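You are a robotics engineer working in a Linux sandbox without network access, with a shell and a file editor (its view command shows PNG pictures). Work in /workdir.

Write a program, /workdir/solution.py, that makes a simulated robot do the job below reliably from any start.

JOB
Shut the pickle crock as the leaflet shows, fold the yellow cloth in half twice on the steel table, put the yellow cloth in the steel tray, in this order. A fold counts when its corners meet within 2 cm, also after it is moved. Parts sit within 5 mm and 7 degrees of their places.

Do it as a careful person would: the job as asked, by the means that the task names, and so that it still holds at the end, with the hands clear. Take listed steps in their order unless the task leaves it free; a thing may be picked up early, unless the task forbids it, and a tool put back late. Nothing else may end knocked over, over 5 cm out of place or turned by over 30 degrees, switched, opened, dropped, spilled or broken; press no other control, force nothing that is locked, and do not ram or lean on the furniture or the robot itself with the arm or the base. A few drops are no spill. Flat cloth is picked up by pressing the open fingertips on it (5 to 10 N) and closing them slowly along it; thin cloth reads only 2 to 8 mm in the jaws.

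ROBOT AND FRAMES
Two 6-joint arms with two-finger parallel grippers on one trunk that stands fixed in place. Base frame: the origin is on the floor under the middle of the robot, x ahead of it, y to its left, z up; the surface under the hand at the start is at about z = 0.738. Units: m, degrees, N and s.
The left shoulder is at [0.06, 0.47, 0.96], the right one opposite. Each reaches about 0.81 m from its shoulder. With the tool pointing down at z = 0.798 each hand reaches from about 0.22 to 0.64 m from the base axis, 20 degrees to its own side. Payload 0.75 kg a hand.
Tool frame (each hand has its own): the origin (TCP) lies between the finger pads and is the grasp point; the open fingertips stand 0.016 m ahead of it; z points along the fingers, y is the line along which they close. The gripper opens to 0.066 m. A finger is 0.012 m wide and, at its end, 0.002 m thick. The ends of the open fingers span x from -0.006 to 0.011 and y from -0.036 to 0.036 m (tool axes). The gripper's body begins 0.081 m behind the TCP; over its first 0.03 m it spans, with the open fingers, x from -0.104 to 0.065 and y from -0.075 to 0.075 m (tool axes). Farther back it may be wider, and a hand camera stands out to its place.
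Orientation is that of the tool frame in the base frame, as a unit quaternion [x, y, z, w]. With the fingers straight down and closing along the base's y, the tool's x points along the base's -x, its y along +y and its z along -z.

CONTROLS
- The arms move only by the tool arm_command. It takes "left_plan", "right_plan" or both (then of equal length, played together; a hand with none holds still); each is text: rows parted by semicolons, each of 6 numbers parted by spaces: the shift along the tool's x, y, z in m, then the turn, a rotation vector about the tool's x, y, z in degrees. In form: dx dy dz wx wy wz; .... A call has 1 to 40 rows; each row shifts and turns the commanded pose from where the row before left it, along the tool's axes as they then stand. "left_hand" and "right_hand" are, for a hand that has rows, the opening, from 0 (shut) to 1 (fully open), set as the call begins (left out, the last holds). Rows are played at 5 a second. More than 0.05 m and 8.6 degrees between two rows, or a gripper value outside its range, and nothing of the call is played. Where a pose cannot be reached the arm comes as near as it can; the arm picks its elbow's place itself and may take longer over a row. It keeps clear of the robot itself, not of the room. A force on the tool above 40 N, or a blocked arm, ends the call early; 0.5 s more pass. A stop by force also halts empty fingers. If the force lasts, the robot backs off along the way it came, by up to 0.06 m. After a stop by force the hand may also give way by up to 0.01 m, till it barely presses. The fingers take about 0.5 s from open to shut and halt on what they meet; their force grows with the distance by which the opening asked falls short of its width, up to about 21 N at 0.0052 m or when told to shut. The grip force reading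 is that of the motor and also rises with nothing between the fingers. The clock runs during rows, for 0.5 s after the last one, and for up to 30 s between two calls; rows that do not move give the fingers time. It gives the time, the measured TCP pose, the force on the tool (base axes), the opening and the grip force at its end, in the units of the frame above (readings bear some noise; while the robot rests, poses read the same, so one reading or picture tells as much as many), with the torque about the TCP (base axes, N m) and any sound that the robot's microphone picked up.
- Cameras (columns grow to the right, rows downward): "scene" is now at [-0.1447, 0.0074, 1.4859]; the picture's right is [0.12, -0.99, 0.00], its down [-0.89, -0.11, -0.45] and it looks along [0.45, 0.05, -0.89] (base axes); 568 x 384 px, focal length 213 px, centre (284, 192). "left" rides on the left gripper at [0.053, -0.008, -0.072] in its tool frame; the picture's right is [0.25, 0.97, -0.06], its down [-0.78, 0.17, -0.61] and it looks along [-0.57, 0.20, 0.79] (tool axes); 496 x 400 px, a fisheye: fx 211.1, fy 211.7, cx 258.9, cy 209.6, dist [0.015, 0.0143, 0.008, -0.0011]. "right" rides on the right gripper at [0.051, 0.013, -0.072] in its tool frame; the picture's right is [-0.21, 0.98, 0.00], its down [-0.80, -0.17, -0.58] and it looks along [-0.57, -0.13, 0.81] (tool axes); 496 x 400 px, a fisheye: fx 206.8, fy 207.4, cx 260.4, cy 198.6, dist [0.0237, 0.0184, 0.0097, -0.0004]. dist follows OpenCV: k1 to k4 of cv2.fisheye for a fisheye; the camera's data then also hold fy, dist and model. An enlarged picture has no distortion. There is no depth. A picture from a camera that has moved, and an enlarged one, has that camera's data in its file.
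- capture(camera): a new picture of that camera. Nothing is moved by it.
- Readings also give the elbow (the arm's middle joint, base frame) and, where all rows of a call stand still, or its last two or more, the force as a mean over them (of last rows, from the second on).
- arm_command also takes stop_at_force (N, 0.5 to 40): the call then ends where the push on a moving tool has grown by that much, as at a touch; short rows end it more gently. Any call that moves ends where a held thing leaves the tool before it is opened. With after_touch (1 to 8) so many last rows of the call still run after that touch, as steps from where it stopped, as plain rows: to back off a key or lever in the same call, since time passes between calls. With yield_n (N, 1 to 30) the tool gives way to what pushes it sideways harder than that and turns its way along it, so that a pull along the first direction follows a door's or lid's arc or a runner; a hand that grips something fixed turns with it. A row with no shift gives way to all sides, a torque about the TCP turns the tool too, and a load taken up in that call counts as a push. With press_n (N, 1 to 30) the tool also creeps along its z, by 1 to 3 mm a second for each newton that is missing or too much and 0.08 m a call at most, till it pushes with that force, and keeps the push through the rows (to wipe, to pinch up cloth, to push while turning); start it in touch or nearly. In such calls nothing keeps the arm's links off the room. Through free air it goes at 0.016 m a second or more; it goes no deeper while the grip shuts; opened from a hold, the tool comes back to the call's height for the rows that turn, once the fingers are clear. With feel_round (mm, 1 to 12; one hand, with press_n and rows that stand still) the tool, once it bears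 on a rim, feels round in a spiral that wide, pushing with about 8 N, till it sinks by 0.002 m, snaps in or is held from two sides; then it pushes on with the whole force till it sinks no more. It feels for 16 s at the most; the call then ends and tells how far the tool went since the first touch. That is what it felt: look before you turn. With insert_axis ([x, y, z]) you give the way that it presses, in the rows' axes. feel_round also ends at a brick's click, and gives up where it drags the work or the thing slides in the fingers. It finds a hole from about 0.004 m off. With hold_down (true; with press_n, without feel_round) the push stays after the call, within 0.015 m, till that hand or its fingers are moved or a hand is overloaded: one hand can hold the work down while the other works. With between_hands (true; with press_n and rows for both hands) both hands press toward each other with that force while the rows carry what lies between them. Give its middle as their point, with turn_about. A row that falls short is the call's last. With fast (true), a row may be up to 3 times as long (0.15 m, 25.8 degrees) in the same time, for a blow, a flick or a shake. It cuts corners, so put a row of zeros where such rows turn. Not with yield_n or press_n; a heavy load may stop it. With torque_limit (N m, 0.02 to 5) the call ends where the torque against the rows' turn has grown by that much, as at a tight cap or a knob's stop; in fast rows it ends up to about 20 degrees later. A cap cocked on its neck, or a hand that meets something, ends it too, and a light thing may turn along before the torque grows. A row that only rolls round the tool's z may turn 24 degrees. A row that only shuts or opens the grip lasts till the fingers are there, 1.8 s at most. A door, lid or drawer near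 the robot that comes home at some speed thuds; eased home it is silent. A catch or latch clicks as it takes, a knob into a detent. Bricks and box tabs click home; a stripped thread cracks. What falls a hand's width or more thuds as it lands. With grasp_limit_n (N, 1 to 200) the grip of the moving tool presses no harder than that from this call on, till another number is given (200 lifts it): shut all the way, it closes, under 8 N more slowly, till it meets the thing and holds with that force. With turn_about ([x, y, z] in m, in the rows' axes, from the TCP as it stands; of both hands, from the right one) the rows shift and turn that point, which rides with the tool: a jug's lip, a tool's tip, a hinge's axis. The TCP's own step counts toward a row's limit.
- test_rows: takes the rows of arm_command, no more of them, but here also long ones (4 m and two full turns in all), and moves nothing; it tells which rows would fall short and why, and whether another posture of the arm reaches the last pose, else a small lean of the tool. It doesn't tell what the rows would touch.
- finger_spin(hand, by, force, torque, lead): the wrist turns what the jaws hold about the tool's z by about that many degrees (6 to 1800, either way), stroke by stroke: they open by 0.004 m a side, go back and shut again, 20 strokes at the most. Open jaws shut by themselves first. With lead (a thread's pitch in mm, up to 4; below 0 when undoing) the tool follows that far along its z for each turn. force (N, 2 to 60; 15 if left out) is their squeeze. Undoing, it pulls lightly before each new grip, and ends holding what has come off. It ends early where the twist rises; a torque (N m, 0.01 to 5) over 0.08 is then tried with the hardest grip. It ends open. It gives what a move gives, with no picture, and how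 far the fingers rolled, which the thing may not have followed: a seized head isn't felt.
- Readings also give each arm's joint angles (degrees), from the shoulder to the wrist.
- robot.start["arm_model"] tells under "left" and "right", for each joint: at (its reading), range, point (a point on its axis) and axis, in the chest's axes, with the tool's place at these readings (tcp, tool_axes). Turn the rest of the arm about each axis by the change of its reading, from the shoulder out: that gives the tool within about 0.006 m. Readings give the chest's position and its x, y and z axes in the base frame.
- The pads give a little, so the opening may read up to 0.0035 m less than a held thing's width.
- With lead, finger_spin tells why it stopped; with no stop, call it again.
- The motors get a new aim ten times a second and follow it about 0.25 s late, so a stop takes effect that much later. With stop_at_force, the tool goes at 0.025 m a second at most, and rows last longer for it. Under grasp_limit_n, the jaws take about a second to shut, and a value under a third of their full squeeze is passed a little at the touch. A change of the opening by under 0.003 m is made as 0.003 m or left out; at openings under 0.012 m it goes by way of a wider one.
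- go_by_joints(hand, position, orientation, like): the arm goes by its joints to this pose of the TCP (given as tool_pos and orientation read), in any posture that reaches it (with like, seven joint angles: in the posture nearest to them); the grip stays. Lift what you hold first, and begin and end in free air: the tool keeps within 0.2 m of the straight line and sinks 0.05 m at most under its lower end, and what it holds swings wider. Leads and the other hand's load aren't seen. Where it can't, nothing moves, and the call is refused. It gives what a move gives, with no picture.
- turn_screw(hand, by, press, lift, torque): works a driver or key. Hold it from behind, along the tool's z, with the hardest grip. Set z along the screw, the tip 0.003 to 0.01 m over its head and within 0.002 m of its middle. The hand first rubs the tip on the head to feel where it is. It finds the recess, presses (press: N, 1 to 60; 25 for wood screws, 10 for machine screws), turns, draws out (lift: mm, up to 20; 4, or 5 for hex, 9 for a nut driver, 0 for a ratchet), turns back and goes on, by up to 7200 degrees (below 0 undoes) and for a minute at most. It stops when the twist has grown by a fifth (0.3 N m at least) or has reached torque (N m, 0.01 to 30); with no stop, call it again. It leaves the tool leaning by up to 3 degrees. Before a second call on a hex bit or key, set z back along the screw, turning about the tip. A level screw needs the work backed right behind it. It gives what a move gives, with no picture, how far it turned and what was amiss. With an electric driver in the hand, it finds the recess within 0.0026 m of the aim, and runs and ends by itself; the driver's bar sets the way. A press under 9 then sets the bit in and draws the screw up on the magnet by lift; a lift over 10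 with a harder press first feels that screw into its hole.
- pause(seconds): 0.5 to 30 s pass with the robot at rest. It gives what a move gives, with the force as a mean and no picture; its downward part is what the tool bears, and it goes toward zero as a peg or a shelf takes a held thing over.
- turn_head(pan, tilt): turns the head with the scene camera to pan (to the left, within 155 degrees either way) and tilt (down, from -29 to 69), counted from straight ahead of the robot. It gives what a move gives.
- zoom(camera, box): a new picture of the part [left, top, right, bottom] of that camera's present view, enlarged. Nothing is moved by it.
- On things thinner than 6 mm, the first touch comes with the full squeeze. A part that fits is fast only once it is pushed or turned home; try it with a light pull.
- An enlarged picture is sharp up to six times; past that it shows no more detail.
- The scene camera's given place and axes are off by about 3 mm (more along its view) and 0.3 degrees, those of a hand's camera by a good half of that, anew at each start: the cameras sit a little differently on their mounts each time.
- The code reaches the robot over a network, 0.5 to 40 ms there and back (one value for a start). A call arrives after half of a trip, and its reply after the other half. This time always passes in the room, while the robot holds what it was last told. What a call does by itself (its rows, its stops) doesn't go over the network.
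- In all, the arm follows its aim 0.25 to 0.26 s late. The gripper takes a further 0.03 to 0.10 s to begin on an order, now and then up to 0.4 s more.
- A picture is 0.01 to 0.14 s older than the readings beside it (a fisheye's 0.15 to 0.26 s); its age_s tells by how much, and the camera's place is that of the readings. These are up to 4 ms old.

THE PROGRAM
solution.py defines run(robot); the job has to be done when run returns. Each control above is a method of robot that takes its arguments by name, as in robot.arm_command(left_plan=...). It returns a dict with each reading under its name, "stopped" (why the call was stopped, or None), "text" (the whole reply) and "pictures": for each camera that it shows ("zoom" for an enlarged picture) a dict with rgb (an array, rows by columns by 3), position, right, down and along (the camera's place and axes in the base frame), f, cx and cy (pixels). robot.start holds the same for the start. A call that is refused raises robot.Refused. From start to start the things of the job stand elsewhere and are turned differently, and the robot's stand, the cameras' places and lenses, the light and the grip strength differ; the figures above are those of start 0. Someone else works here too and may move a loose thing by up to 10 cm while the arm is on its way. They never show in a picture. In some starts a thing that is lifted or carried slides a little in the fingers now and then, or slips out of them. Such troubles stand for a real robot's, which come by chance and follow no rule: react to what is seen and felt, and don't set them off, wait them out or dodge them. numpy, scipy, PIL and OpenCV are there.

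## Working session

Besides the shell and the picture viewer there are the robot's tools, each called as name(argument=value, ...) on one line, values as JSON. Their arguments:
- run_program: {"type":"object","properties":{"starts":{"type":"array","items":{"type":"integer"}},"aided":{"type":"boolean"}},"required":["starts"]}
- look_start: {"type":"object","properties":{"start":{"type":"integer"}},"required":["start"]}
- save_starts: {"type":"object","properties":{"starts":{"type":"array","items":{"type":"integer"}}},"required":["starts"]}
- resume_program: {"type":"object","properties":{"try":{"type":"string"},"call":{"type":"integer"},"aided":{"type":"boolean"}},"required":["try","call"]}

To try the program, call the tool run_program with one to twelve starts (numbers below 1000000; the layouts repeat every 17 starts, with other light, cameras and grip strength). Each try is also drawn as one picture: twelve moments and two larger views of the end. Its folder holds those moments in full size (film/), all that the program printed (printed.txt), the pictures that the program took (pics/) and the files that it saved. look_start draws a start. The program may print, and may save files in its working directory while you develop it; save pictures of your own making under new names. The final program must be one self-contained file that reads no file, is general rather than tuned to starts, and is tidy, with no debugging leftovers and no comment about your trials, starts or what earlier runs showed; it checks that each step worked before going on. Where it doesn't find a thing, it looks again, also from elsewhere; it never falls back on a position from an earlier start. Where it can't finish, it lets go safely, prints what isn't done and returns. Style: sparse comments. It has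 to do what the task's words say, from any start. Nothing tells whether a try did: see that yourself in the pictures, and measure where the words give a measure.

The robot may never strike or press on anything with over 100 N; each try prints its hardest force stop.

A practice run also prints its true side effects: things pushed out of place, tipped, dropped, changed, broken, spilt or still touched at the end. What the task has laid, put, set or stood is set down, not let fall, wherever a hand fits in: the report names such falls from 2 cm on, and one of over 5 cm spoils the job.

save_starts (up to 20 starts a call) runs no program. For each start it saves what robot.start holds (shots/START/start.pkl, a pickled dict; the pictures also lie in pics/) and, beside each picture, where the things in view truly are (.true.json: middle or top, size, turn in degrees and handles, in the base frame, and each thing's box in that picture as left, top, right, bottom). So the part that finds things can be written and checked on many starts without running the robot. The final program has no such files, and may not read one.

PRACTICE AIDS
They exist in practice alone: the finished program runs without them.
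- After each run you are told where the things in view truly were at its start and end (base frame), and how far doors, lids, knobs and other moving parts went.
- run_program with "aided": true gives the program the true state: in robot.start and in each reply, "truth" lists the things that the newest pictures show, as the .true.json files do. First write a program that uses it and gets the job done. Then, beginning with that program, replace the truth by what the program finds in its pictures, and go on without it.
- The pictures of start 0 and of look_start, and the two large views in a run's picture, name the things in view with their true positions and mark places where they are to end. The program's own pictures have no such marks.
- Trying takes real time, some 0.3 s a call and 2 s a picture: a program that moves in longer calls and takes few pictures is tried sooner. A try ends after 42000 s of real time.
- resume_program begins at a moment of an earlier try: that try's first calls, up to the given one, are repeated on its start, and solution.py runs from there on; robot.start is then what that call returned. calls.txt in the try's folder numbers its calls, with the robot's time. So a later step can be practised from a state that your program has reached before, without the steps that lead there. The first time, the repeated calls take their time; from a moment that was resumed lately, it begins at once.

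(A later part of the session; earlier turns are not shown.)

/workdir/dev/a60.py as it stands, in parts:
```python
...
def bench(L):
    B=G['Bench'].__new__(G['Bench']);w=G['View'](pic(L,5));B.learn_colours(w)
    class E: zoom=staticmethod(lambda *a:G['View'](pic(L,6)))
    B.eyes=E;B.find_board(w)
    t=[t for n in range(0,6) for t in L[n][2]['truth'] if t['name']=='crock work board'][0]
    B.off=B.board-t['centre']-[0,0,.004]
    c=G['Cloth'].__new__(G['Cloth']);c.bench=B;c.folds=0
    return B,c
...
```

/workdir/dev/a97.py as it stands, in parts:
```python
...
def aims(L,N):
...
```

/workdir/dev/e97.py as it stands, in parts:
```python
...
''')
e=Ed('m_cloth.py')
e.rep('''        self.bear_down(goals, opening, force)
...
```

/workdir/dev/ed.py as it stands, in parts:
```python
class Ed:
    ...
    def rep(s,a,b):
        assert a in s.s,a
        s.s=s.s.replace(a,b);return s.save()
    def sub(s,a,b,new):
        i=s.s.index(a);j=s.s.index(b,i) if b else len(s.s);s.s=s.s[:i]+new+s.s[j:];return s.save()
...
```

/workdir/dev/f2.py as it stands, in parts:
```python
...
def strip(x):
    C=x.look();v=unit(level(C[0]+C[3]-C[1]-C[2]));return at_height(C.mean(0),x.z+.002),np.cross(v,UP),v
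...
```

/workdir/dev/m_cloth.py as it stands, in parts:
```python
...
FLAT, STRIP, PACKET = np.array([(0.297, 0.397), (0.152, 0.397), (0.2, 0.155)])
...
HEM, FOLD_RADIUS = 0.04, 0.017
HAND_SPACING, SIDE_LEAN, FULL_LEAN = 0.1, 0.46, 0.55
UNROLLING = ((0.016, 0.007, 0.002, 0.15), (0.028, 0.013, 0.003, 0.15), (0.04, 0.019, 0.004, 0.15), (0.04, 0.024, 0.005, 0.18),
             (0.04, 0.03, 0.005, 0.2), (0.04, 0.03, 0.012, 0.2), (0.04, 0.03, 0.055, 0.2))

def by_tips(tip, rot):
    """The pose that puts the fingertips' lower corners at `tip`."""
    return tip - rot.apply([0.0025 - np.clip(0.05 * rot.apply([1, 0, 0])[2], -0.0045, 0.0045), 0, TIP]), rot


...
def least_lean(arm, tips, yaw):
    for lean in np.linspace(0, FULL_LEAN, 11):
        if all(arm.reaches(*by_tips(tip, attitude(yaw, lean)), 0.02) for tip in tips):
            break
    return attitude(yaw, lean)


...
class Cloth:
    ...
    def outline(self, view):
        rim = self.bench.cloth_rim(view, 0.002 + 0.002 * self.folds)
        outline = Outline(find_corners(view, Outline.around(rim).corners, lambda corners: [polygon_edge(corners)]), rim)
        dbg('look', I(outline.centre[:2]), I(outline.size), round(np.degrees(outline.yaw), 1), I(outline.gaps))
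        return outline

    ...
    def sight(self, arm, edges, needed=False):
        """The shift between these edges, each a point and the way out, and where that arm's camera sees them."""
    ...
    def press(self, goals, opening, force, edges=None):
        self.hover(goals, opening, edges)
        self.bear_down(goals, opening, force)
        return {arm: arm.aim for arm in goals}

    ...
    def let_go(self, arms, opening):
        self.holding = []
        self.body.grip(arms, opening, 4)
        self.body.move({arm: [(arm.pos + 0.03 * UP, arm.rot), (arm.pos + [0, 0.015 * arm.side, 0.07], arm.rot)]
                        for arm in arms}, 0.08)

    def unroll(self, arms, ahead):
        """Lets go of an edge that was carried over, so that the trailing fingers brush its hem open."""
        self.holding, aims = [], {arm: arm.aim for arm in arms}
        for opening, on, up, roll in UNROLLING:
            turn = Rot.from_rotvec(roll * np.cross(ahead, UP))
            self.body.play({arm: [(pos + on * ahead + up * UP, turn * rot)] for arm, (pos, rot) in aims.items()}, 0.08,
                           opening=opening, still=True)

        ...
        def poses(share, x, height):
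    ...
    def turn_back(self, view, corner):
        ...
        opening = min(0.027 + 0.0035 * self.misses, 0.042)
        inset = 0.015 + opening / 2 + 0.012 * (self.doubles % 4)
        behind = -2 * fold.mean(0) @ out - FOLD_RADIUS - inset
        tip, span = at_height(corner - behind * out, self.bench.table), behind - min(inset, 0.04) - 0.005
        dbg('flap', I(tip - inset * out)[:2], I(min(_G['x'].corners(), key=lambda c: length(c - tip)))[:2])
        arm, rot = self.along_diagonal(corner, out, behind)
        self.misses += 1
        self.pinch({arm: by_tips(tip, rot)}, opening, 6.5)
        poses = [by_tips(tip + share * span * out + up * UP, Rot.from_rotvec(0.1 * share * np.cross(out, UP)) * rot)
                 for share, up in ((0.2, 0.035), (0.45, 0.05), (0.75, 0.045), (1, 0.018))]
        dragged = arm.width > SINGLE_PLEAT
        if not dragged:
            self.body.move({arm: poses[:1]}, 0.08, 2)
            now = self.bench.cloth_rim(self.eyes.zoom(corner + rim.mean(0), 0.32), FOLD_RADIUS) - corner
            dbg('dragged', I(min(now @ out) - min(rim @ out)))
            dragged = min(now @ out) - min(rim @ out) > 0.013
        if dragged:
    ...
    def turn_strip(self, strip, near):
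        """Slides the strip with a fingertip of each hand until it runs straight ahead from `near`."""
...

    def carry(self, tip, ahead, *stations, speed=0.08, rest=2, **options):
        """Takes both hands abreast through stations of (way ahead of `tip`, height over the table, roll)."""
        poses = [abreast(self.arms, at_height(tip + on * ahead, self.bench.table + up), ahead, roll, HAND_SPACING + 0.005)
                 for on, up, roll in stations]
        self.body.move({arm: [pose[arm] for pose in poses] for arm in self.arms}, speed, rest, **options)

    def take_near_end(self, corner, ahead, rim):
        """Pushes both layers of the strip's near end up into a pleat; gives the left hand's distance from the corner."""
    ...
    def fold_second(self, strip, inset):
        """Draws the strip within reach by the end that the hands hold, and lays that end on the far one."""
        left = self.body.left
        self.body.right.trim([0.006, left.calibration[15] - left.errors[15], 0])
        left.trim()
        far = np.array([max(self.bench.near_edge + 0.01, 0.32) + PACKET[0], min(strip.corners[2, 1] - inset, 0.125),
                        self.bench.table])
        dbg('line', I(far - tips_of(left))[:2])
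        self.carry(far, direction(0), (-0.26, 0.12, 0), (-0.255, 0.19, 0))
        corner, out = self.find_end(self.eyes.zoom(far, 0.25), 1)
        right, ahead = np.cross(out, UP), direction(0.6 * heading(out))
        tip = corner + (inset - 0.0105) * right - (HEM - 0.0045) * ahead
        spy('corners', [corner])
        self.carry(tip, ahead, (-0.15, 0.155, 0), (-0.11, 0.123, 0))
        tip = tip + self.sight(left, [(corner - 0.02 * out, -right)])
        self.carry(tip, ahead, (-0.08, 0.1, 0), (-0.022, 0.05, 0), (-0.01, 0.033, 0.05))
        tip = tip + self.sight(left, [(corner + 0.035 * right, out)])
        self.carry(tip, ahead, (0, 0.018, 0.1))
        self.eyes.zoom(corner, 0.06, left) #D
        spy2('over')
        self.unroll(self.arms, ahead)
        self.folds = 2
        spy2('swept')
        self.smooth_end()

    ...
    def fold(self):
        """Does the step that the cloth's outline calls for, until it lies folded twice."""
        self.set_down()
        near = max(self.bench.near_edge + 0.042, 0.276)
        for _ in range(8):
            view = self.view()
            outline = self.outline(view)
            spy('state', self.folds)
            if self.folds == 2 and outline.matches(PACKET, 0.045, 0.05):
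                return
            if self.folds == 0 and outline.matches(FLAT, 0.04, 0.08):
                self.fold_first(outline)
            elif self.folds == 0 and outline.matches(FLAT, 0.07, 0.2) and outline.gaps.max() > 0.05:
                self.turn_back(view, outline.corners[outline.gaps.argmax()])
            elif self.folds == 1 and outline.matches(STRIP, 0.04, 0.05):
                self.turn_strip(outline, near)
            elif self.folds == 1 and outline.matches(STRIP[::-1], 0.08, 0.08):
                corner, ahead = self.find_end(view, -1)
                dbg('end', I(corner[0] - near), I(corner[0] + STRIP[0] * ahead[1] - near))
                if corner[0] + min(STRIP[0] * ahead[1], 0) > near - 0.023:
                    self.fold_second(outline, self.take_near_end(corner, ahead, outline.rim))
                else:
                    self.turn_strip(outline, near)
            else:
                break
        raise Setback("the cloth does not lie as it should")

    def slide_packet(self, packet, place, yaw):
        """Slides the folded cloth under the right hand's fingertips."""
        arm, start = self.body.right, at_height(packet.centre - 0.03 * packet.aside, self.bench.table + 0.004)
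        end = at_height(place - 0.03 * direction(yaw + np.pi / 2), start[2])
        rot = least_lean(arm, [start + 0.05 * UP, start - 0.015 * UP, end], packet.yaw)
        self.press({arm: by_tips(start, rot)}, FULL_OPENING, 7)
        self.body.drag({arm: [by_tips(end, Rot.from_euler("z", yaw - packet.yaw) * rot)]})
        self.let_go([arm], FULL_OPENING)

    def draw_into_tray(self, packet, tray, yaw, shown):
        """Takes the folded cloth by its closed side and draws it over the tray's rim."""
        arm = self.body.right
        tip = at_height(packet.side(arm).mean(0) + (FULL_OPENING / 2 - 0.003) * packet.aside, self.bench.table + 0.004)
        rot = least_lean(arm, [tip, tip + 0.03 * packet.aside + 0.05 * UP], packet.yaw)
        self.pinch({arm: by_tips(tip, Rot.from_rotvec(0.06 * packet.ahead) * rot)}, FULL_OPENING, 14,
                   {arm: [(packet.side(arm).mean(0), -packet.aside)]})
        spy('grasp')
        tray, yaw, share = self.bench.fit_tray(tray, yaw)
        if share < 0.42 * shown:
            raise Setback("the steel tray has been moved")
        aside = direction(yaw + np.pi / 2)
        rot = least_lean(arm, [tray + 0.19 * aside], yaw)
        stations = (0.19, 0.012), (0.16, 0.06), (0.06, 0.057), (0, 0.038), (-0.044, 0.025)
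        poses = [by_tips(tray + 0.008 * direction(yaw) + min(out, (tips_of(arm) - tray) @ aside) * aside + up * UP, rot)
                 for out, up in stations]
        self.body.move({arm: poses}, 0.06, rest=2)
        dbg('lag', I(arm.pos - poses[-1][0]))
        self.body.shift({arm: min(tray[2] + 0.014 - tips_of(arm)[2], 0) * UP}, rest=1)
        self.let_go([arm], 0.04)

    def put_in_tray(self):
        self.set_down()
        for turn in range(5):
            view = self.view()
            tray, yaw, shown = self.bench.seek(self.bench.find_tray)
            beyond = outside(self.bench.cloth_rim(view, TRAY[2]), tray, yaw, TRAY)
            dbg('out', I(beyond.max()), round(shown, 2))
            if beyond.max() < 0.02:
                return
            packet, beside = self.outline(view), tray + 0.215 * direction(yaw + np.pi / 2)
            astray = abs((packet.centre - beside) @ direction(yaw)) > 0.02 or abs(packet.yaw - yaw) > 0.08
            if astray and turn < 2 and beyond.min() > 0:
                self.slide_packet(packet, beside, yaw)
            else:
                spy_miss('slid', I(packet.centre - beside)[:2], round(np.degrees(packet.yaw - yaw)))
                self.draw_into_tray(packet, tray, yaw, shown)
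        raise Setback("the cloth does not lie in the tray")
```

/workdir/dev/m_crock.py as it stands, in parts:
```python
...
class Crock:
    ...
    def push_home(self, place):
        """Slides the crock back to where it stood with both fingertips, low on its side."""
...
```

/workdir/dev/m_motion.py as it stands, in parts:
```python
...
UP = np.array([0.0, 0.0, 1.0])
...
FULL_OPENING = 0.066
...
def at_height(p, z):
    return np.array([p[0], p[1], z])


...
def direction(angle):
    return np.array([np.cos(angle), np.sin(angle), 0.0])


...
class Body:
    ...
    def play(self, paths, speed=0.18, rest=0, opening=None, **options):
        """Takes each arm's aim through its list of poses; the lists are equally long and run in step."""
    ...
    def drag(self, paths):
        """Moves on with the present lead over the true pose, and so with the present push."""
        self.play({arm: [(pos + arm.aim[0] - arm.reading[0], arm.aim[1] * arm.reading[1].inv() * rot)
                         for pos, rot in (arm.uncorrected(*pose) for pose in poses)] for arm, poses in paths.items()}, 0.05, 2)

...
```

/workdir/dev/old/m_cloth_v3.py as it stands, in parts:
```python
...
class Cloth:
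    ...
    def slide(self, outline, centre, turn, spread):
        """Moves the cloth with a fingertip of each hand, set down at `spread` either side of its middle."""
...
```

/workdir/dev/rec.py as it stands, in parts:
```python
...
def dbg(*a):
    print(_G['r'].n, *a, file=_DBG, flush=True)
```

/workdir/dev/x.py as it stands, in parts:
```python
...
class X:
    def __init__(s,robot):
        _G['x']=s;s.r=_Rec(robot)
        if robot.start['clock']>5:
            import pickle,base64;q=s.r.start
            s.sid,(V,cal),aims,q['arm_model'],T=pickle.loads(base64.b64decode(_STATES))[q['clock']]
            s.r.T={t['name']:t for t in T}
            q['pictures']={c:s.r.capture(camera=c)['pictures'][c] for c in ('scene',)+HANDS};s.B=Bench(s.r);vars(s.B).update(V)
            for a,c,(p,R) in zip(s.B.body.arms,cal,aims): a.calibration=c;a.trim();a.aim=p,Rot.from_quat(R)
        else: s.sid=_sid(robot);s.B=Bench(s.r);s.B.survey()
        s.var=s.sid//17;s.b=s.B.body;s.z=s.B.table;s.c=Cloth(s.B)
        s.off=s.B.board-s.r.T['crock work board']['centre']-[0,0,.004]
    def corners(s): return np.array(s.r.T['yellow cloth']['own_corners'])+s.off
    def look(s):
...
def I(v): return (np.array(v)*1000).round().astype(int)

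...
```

```bash
cd /workdir/dev
cat m_crock.py; cat t40.py
```

```text
# ---------------------------------------------------------------- shutting the crock

PAD = np.array([0.002, 0.0, 0.008])
UPRIGHT_REACH = 0.56
MOST_LEAN_IN_CROCK = 0.3
FINGER_DEPTH = 0.006
SEATS = ((DISC, -0.045), (RING, -0.039), (RING, -0.022), (LID, -0.007))


class Crock:
    """Puts the parts in as the leaflet shows. `held` is the part in the hand, in the tool's frame."""

    def __init__(self, bench):
        self.bench, self.body, self.eyes = bench, bench.body, bench.eyes
        self.arm = self.body.left if bench.board[1] > 0 else self.body.right
        self.clear_height = bench.board[2] + 0.18
        self.places = {shape: [] for shape in (CROCK, DISC, RING, LID)}
        self.held = self.home = None
        self.seated, self.misses = [], []

    def lean_for(self, point):
        return np.arcsin(np.clip((length(level(point - self.arm.shoulder)) - UPRIGHT_REACH) / HAND_LENGTH, 0, 0.53))

    def above(self, point, z):
        pos, rot = at_height(point, z), attitude(self.arm.bearing(point), self.lean_for(point))
        return self.arm.within_reach(pos, rot), rot

    def travel(self, pos, rot, **options):
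        """Goes over everything on the table to a pose."""
        arm = self.arm
        path = [(arm.within_reach(at_height(p, max(p[2], self.clear_height)), r), r) for p, r in ((arm.pos, arm.rot), (pos, rot))]
        self.body.move({arm: path + [(pos, rot)]}, 0.12 if self.held else 0.2, rest=2, **options)

    def views(self):
        self.bench.park([self.arm])
        yield self.eyes.zoom(self.bench.board + [0.03, 0, 0], 0.3)
        for offset in product((0.22, 0.06, -0.1), (-0.07, 0.07), [0]):
            point = self.bench.board + offset
            self.travel(*self.above(point, self.clear_height + 0.05))
            yield self.eyes.zoom(point, 0.15, self.arm)

    def find(self, wanted):
        """Notes where all things lie, from one viewpoint after another until the wanted one shows."""
        for view in self.views():
            for shape in self.places:
                found = spot(view, shape, self.bench.board + [0.05, 0, 0], (0.3, 0.22), self.bench.warmth(view))
                found = [p for p in found if sum(length(p - miss) < 0.004 for miss in self.misses) < 2]
                for crock in self.places[CROCK] if shape is not CROCK else ():
                    mouth = crock + CROCK.height * UP
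                    found = [p for p in found if length(view.point(view.pixel(p + 0.008 * UP), mouth[2]) - mouth) > 0.046]
                if found or shape is not CROCK or shape is wanted:
                    self.places[shape] = found[:2 if shape is RING and len(self.seated) < 2 else 1]
            dbg('find', wanted.name[-4:], *[I(p[:2]) for p in self.places[wanted]])
            if self.places[wanted] and self.places[CROCK]:
                return min(self.places[wanted], key=lambda p: length(p - self.arm.shoulder))
        self.misses = []
        raise Setback(f"the {wanted.name} is not in sight")

    def measure(self, shape, place):
        """Fits the thing near `place` in the hand camera's picture."""
        view = self.eyes.zoom(place + shape.edges[0][0][0][1] * UP, shape.radius + 0.045, self.arm)
        found = spot(view, shape, place, (0.02, 0.02), self.bench.warmth(view))
        if found:
            guess = Thing(shape, min(found, key=lambda p: length(p - place)), UP)
            astride = -0.004 < self.bench.off_board(guess.foot) < shape.radius + 0.002
            thing, share = max((fit_thing(view, guess, (0.01, 0.003, 0.08 if astride else 0.003), reach)
                                for reach in (0.005, 0.01)), key=lambda fit: fit[1])
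            spy_thing('measure', thing, share)
            if share > 0.3:
                return thing
        self.misses.append(place)
        raise Setback(f"the {shape.name} is not where it was")

    def gaps(self, pos, rot, skip=None):
        """The room between a hand at this pose and the table, the board and each thing but the one at `skip`."""
        if not (self.arm.reaches(pos, rot) and self.arm.reaches(pos + 0.05 * UP, rot)):
            return np.zeros(1)
        points, bench = pos + rot.apply(HAND_POINTS), self.bench
        gaps = [points[:, 2] - bench.table + 0.006, np.maximum(bench.off_board(points), points[:, 2] - bench.board[2] + 0.008)]
        gaps += [np.maximum(length(level(points - place)) - shape.radius, points[:, 2] - place[2] - shape.height)
                 for shape, places in self.places.items() for place in places
                 if skip is None or length(level(place - skip)) > 0.04]
        return np.min(gaps, axis=1)

    def plan_grasp(self, thing):
        """The pose that reaches the part with most room, and leans least from what the crock will need."""
        need, best = self.lean_for(self.places[CROCK][0]), (np.inf, None)
        floor = self.bench.board[2] if self.bench.off_board(thing.foot) < -0.004 else self.bench.table
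        for turn, lean in product(np.radians(np.arange(-135, 136, 15)), need + np.radians(np.arange(-20, 50, 4))):
            rot = swing(UP, thing.axis) * attitude(self.arm.bearing(thing.foot) + turn, lean)
            pos = thing.at(thing.shape.grip_height + 0.002 * abs(lean)) - rot.apply(PAD)
            gaps = self.gaps(pos + max(floor - thing.foot[2], 0) * UP, rot, thing.foot)
            cost = 0.1 * abs(turn) + abs(lean - need) + 0.3 * (lean < need - 0.01) + 60 * np.maximum(0.018 - gaps, 0)[2:].sum()
            if gaps.min() > 0.005 and cost < best[0]:
                best = cost, (pos, rot)
        return best[1]

    def pick(self, shape, place):
        arm = self.arm
        self.travel(*self.above(place, self.clear_height - 0.04), opening=FULL_OPENING)
        thing = self.measure(shape, place)
        grasp = self.plan_grasp(thing)
        if not grasp:
            self.make_way(thing)
            raise Setback(f"the hand cannot get at the {shape.name}")
        pos, rot = grasp
        self.travel(pos + 0.045 * UP, rot)
        first, thing = thing, self.measure(shape, thing.foot)
        if length(level(thing.foot - first.foot)) > 0.012:
            raise Setback(f"the {shape.name} has moved")
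        pos = pos + thing.foot - first.foot
        self.body.settle({arm: (pos + 0.004 * UP, rot)})
        self.body.shift({arm: min(pos[2] - arm.pos[2], 0) * UP}, rest=1)
        spy_grasp(thing, arm.pos - pos)
        self.body.grip([arm], shape.grip_width + 0.008, 2)
        self.body.grip([arm], 0, 4)
        self.check_grip(shape)
        self.hold(Thing(shape, thing.foot, first.axis))
        self.body.move({arm: [(pos + 0.05 * UP, rot)]}, 0.06)

    def hold(self, thing):
        back = self.arm.rot.inv()
        self.held = Thing(thing.shape, back.apply(thing.foot - self.arm.pos), back.apply(thing.axis))

    def check_grip(self, shape):
        if abs(self.arm.width - shape.grip_width) > 0.004:
            raise Setback(f"the {shape.name} is not well in the fingers")

    def measure_held(self):
        arm, held = self.arm, self.held
        self.check_grip(held.shape)
        guess = Thing(held.shape, arm.pos + arm.rot.apply(held.foot), arm.rot.apply(held.axis))
        view = self.eyes.zoom(guess.at(0.008), held.shape.radius + 0.016, arm)
        thing, share = fit_thing(view, guess, (0.004, 0.004, 0.05), 0.008)
        spy_thing('held', thing, share, I(thing.foot - guess.foot), round(arm.width * 1000, 1))
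        if share < 0.3:
            raise Setback(f"the {held.shape.name} has shifted in the fingers")
        self.hold(thing)

    def standing(self, foot, turn=0.0):
        """The pose at which the held part stands upright on `foot`, or as nearly as the hand can lean."""
        rot = attitude(self.arm.bearing(foot) + turn)
        lean = swing(rot.apply(self.held.axis), UP).as_rotvec()
        rot = Rot.from_rotvec(unit(lean) * min(length(lean), 0.7)) * rot
        return foot - rot.apply(self.held.foot), rot

    def lower(self, foot, least, most, turn=0.0):
        """Takes the held part down from `foot` until something bears it; tells whether it got `least` far."""
        arm, (pos, rot) = self.arm, self.standing(foot, turn)
        self.body.settle({arm: (pos, rot)}, 0.0012, 6)
        spy_over(self.held, arm.pos - pos)
        free = arm.force
        for _ in range(int(most / 0.003) + 6):
            depth, felt = pos[2] - arm.pos[2], arm.force - free
            if felt[2] > (3 if depth > least else 9) or depth > most:
                break
            step = np.clip(level(felt) / 4000, -0.001, 0.001) - 0.0025 * UP if felt[2] > 1 else -0.004 * UP
            self.body.shift({arm: step}, 0.02, rest=2)
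        dbg('lower', I(arm.pos - pos), I(least), arm.force - free)
        return pos[2] - arm.pos[2] > least

    def release(self, opening=FULL_OPENING):
        arm, self.held = self.arm, None
        self.body.grip([arm], opening, 4)
        out = 0.005 * direction(arm.bearing(arm.pos))
        self.body.move({arm: [(arm.pos + out + up * UP, arm.rot) for up in (0.02, 0.07)]}, 0.06)

    def put_aside(self):
        """Stands the held part on the freest spot of the board."""
        radius = self.held.shape.radius
        spots = grid(self.bench.board, self.bench.board_yaw, 0.155 - radius, 0.1 - radius, 0.015).reshape(-1, 3)
        room = [length(level(spots - place)) - shape.radius - 0.04 * (shape is CROCK)
                for shape, places in self.places.items() for place in places]
        room.append(0.2 - abs(length(level(spots - self.arm.shoulder)) - 0.42))
        for foot, turn in product(spots[np.argsort(-np.min(room, axis=0))], (0, -0.7, 0.7, -1.4, 1.4)):
            if self.gaps(*self.standing(foot + 0.008 * UP, turn)).min() > 0.007:
                dbg('aside', I(self.held.foot), round(self.held.tilt, 2), turn, I(self.gaps(*self.standing(foot, turn))))
                self.travel(*self.standing(foot + 0.04 * UP, turn))
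                self.lower(foot + 0.008 * UP, 0.0, 0.02, turn)
                self.release(0.06)
                return foot
        raise Setback("there is no free spot on the board")

    def make_way(self, thing):
        """Draws the crock nearer by its rim, if it bars the way to the thing."""
        arm, place = self.arm, self.places[CROCK][0]
        for way in np.outer((-0.03, -0.05, -0.07), direction(self.bench.board_yaw)):
            self.places[CROCK] = [place + way]
            if self.plan_grasp(thing):
                break
        else:
            return
        self.travel(*self.above(place, self.clear_height))
        rot = attitude(arm.bearing(place), self.lean_for(place))
        crock = self.measure(CROCK, place)
        self.home = crock.foot if self.home is None else self.home
        rim = crock.at(CROCK.height - 0.008) + rot.apply([0, -0.044 * arm.side, 0])
        self.travel(rim + 0.045 * UP, rot, opening=0.026)
        self.body.settle({arm: (rim, rot)})
        self.body.grip([arm], 0, 4)
        if arm.width > 0.004:
            self.body.move({arm: [(rim + step, rot) for step in (0.045 * UP, way + 0.045 * UP, way + 0.012 * UP)]}, 0.03, rest=2)
        self.release(0.026)

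    def see_shut(self, place):
        """Where the crock stands, provided that its mouth shows the lid's colour all over."""
        for view in self.views():
            warmth = self.bench.warmth(view)
            for guess in (place, *spot(view, SHUT_CROCK, place, (0.06, 0.06), warmth)):
                crock, share = fit_thing(view, Thing(SHUT_CROCK, guess, UP), (0.02, 0.0002, 0.001), 0.03)
                mouth = view.pixel(grid(crock.at(CROCK.height), 0, 0.03, 0.03, 0.003))
                dbg('shut', I(crock.foot - place), share, np.mean(sample(warmth, mouth) > 0.3))
                if share > 0.6 and np.mean(sample(warmth, mouth) > 0.3) > 0.85:
                    return crock.foot
        raise Setback("the lid is not seen on the crock")

    def push_home(self, place):
        """Slides the crock back to where it stood with both fingertips, low on its side."""
        way = level(self.home - place)
        roll = np.copysign(0.25, heading(way) - self.arm.bearing(place))
        rot = Rot.from_rotvec(roll * unit(way)) * attitude(heading(way), 0.55)
        tips = place + 0.031 * UP - 0.052 * unit(way)
        self.travel(tips - 0.03 * unit(way), rot, opening=0.05)
        self.body.move({self.arm: [(tips + way, rot), (tips - 0.02 * unit(way), rot)]}, 0.03)
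        return self.see_shut(self.home)

    def sight_crock(self):
        """Holds the part beside the crock's rim, where the hand camera sees both."""
        place = self.places[CROCK][0]
        out = place - self.arm.shoulder
        beside = self.arm.shoulder + Rot.from_euler("z", 0.11 * self.arm.side / length(level(out))).apply(out)
        self.travel(*self.standing(beside + (CROCK.height + 0.03) * UP))
        self.measure_held()
        crock = self.measure(CROCK, place)
        self.places[CROCK] = [crock.foot]
        return crock

    def insert(self):
        """Lowers the held part into the crock; tells whether it got to the depth where it belongs."""
        shape, rim = self.held.shape, self.sight_crock().at(CROCK.height)
        seat = SEATS[len(self.seated)][1]
        if shape is RING:
            entry, most = level(self.seated[0]) / 2, FINGER_DEPTH + self.held.foot[2]
            least = min(-seat, most) - 0.005
        else:
            entry, most = 0.005 * UP, 0.015 - seat
            least = (0.0035 if shape is LID else 0.0) - seat
        if not self.lower(rim + entry, least, most):
            return False
        self.check_grip(shape)
        self.seated.append(self.arm.pos + self.arm.rot.apply(self.held.foot) - rim)
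        self.release(0.053)
        return True

    def empty_hand(self):
        if self.held and self.arm.width > 0.004:
            self.find(CROCK)
            self.put_aside()
        elif self.arm.width < 0.05:
            self.release()

    def put_in(self, count):
        """Puts in the next part, unless that many are in."""
        self.empty_hand()
        if len(self.seated) >= count:
            return
        shape = SEATS[count - 1][0]
        self.pick(shape, self.find(shape))
        if self.held.tilt > MOST_LEAN_IN_CROCK or not self.arm.reaches(*self.standing(self.places[CROCK][0] + 0.13 * UP)):
            self.find(CROCK)
            self.pick(shape, self.put_aside())
        if not any(self.insert() for _ in range(2)):
            raise Setback(f"the {shape.name} does not go in")

    def shut(self):
        for count in range(1, len(SEATS) + 1):
            persist(lambda: self.put_in(count), 9)
        place = self.see_shut(self.places[CROCK][0])
        for _ in range(3):
            if self.home is not None and length(level(place - self.home)) > 0.036:
                place = self.push_home(place)
def main(x):
    dbg('CROCK',x.r.last['clock'] if 'clock' in x.r.last else 0)
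    c=x.c
    persist(c.fold,12);spy_miss('FOLD2')
    t=x.r.T['cloth tray']['top'];c.put_in_tray();T=x.r.T
    spy_miss('TRAY',I(np.subtract(T['yellow cloth']['centre'],T['cloth tray']['top']))[:2],I(length(np.subtract(t,T['cloth tray']['top']))))
```

```bash
cd /workdir/dev; cp m_cloth.py old/m_cloth_117.py; cat ed.py; python - <<'E'
from ed import Ed
e=Ed('m_cloth.py')
e.sub("UNROLLING = (","\n\n\ndef by_tips","""LAYING_ROLL, CROCK_BERTH = 0.27, 0.22
UNROLLING = ((0.016, 0.007, 0.002), (0.028, 0.013, 0.003), (0.04, 0.019, 0.004), (0.04, 0.026, 0.005), (0.04, 0.033, 0.005),
             (0.04, 0.033, 0.012), (0.04, 0.033, 0.055))""")
e.rep("""        for opening, on, up, roll in UNROLLING:
            turn = Rot.from_rotvec(roll * np.cross(ahead, UP))
            self.body.play({arm: [(pos + on * ahead + up * UP, turn * rot)] for arm, (pos, rot) in aims.items()}, 0.08,
""","""        for opening, on, up in UNROLLING:
            self.body.play({arm: [(pos + on * ahead + up * UP, rot)] for arm, (pos, rot) in aims.items()}, 0.08,
""")
e.rep("Rot.from_rotvec(0.1 * share * np.cross(out, UP))","Rot.from_rotvec(LAYING_ROLL * share * np.cross(out, UP))")
e.rep("def carry(self, tip, ahead, *stations, speed=0.08, rest=2, **options):","def carry(self, tip, ahead, *stations):")
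e.rep("""for arm in self.arms}, speed, rest, **options)
""","""for arm in self.arms}, 0.08, 2)
        return poses[-1]
""")
e.rep("min(strip.corners[2, 1] - inset, 0.125),\n                        self.bench.table])","strip.corners[2, 1] - inset, self.bench.table])")
e.rep("(inset - 0.0105) * right - (HEM - 0.0045) * ahead","(inset - 0.007) * right - (HEM - 0.002) * ahead")
e.rep("""        self.carry(tip, ahead, (-0.08, 0.1, 0), (-0.022, 0.05, 0), (-0.01, 0.033, 0.05))
        tip = tip + self.sight(left, [(corner + 0.035 * right, out)])
        self.carry(tip, ahead, (0, 0.018, 0.1))
""","""        goals = self.carry(tip, ahead, (-0.08, 0.1, 0.08), (-0.024, 0.052, LAYING_ROLL), (-0.012, 0.036, LAYING_ROLL))
        for arm, (pos, _) in goals.items():
            dbg('lead', I(arm.lead), I(pos - arm.pos))
            arm.lead = arm.lead + pos - arm.pos
        tip = tip + self.sight(left, [(corner + 0.035 * right, out)])
        self.carry(tip, ahead, (0, 0.033, LAYING_ROLL)) #D
        self.carry(tip, ahead, (0, 0.033, LAYING_ROLL), (0, 0.018, LAYING_ROLL))
""")
e.rep("""                if corner[0] + min(STRIP[0] * ahead[1], 0) > near - 0.023:
                    self.fold_second(outline, self.take_near_end(corner, ahead, outline.rim))
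                else:
                    self.turn_strip(outline, near)
""","""                crowding = outline.corners[2, 1] + CROCK_BERTH - self.bench.crock[1]
                if corner[0] + min(STRIP[0] * ahead[1], 0) < near - 0.023:
                    self.turn_strip(outline, near)
                elif crowding > 0.008:
                    dbg('crowding', I(crowding))
                    self.slide(self.body.left, outline, outline.centre - [0, crowding + 0.006, 0], 0)
                else:
                    self.fold_second(outline, self.take_near_end(corner, ahead, outline.rim))
""")
e.sub("    def slide_packet(","    def draw_into_tray","")
e.rep("    def carry(self",'''    def slide(self, arm, outline, place, yaw):
        """Slides the folded cloth under that hand's fingertips."""
        start = at_height(outline.centre + 0.03 * arm.side * outline.aside, self.bench.table + 0.002 * self.folds)
        end = at_height(place + 0.03 * arm.side * direction(yaw + np.pi / 2), start[2])
        rot = least_lean(arm, [start + 0.05 * UP, start - 0.015 * UP, end], outline.yaw)
        self.press({arm: by_tips(start, rot)}, FULL_OPENING, 7)
        self.body.drag({arm: [by_tips(end, Rot.from_euler("z", yaw - outline.yaw) * rot)]})
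        self.let_go([arm], FULL_OPENING)

    def carry(self''')
e.rep("self.slide_packet(packet, beside, yaw)","self.slide(self.body.right, packet, beside, yaw)")
Ed('m_crock.py').rep("                place = self.push_home(place)\n","                place = self.push_home(place)\n        self.bench.crock = place\n")
Ed('x.py').rep("        s.off=s.B.board-s.r.T['crock work board']['centre']-[0,0,.004]\n","        s.off=s.B.board-s.r.T['crock work board']['centre']-[0,0,.004];s.B.crock=s.off+s.r.T['pickle crock']['centre']\n")
E
sed -n 1,14p m_cloth.py; grep -n "def draw_into_tray" -B4 m_cloth.py; ./mk t40.py; python -c "
for s in range(135,190): print(s,s%17,end='; ')"
```

```text
class Ed:
    def __init__(s,f): s.f=f;s.s=open(f).read()
    def rep(s,a,b):
        assert a in s.s,a
        s.s=s.s.replace(a,b);return s.save()
    def sub(s,a,b,new):
        i=s.s.index(a);j=s.s.index(b,i) if b else len(s.s);s.s=s.s[:i]+new+s.s[j:];return s.save()
    def save(s): open(s.f,'w').write(s.s);return s


# ---------------------------------------------------------------- the cloth

FLAT, STRIP, PACKET = np.array([(0.297, 0.397), (0.152, 0.397), (0.2, 0.155)])
LEAST_PLEAT, SINGLE_PLEAT, NEAT_PLEAT = 0.0012, 0.00225, 0.0056
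HEM, FOLD_RADIUS = 0.04, 0.017
HAND_SPACING, SIDE_LEAN, FULL_LEAN = 0.1, 0.46, 0.55
LAYING_ROLL, CROCK_BERTH = 0.27, 0.22
UNROLLING = ((0.016, 0.007, 0.002), (0.028, 0.013, 0.003), (0.04, 0.019, 0.004), (0.04, 0.026, 0.005), (0.04, 0.033, 0.005),
             (0.04, 0.033, 0.012), (0.04, 0.033, 0.055))


def by_tips(tip, rot):
427-            else:
428-                break
429-        raise Setback("the cloth does not lie as it should")
430-
431:    def draw_into_tray(self, packet, tray, yaw, shown):
135 16; 136 0; 137 1; 138 2; 139 3; 140 4; 141 5; 142 6; 143 7; 144 8; 145 9; 146 10; 147 11; 148 12; 149 13; 150 14; 151 15; 152 16; 153 0; 154 1; 155 2; 156 3; 157 4; 158 5; 159 6; 160 7; 161 8; 162 9; 163 10; 164 11; 165 12; 166 13; 167 14; 168 15; 169 16; 170 0; 171 1; 172 2; 173 3; 174 4; 175 5; 176 6; 177 7; 178 8; 179 9; 180 10; 181 11; 182 12; 183 13; 184 14; 185 15; 186 16; 187 0; 188 1; 189 2; 
```

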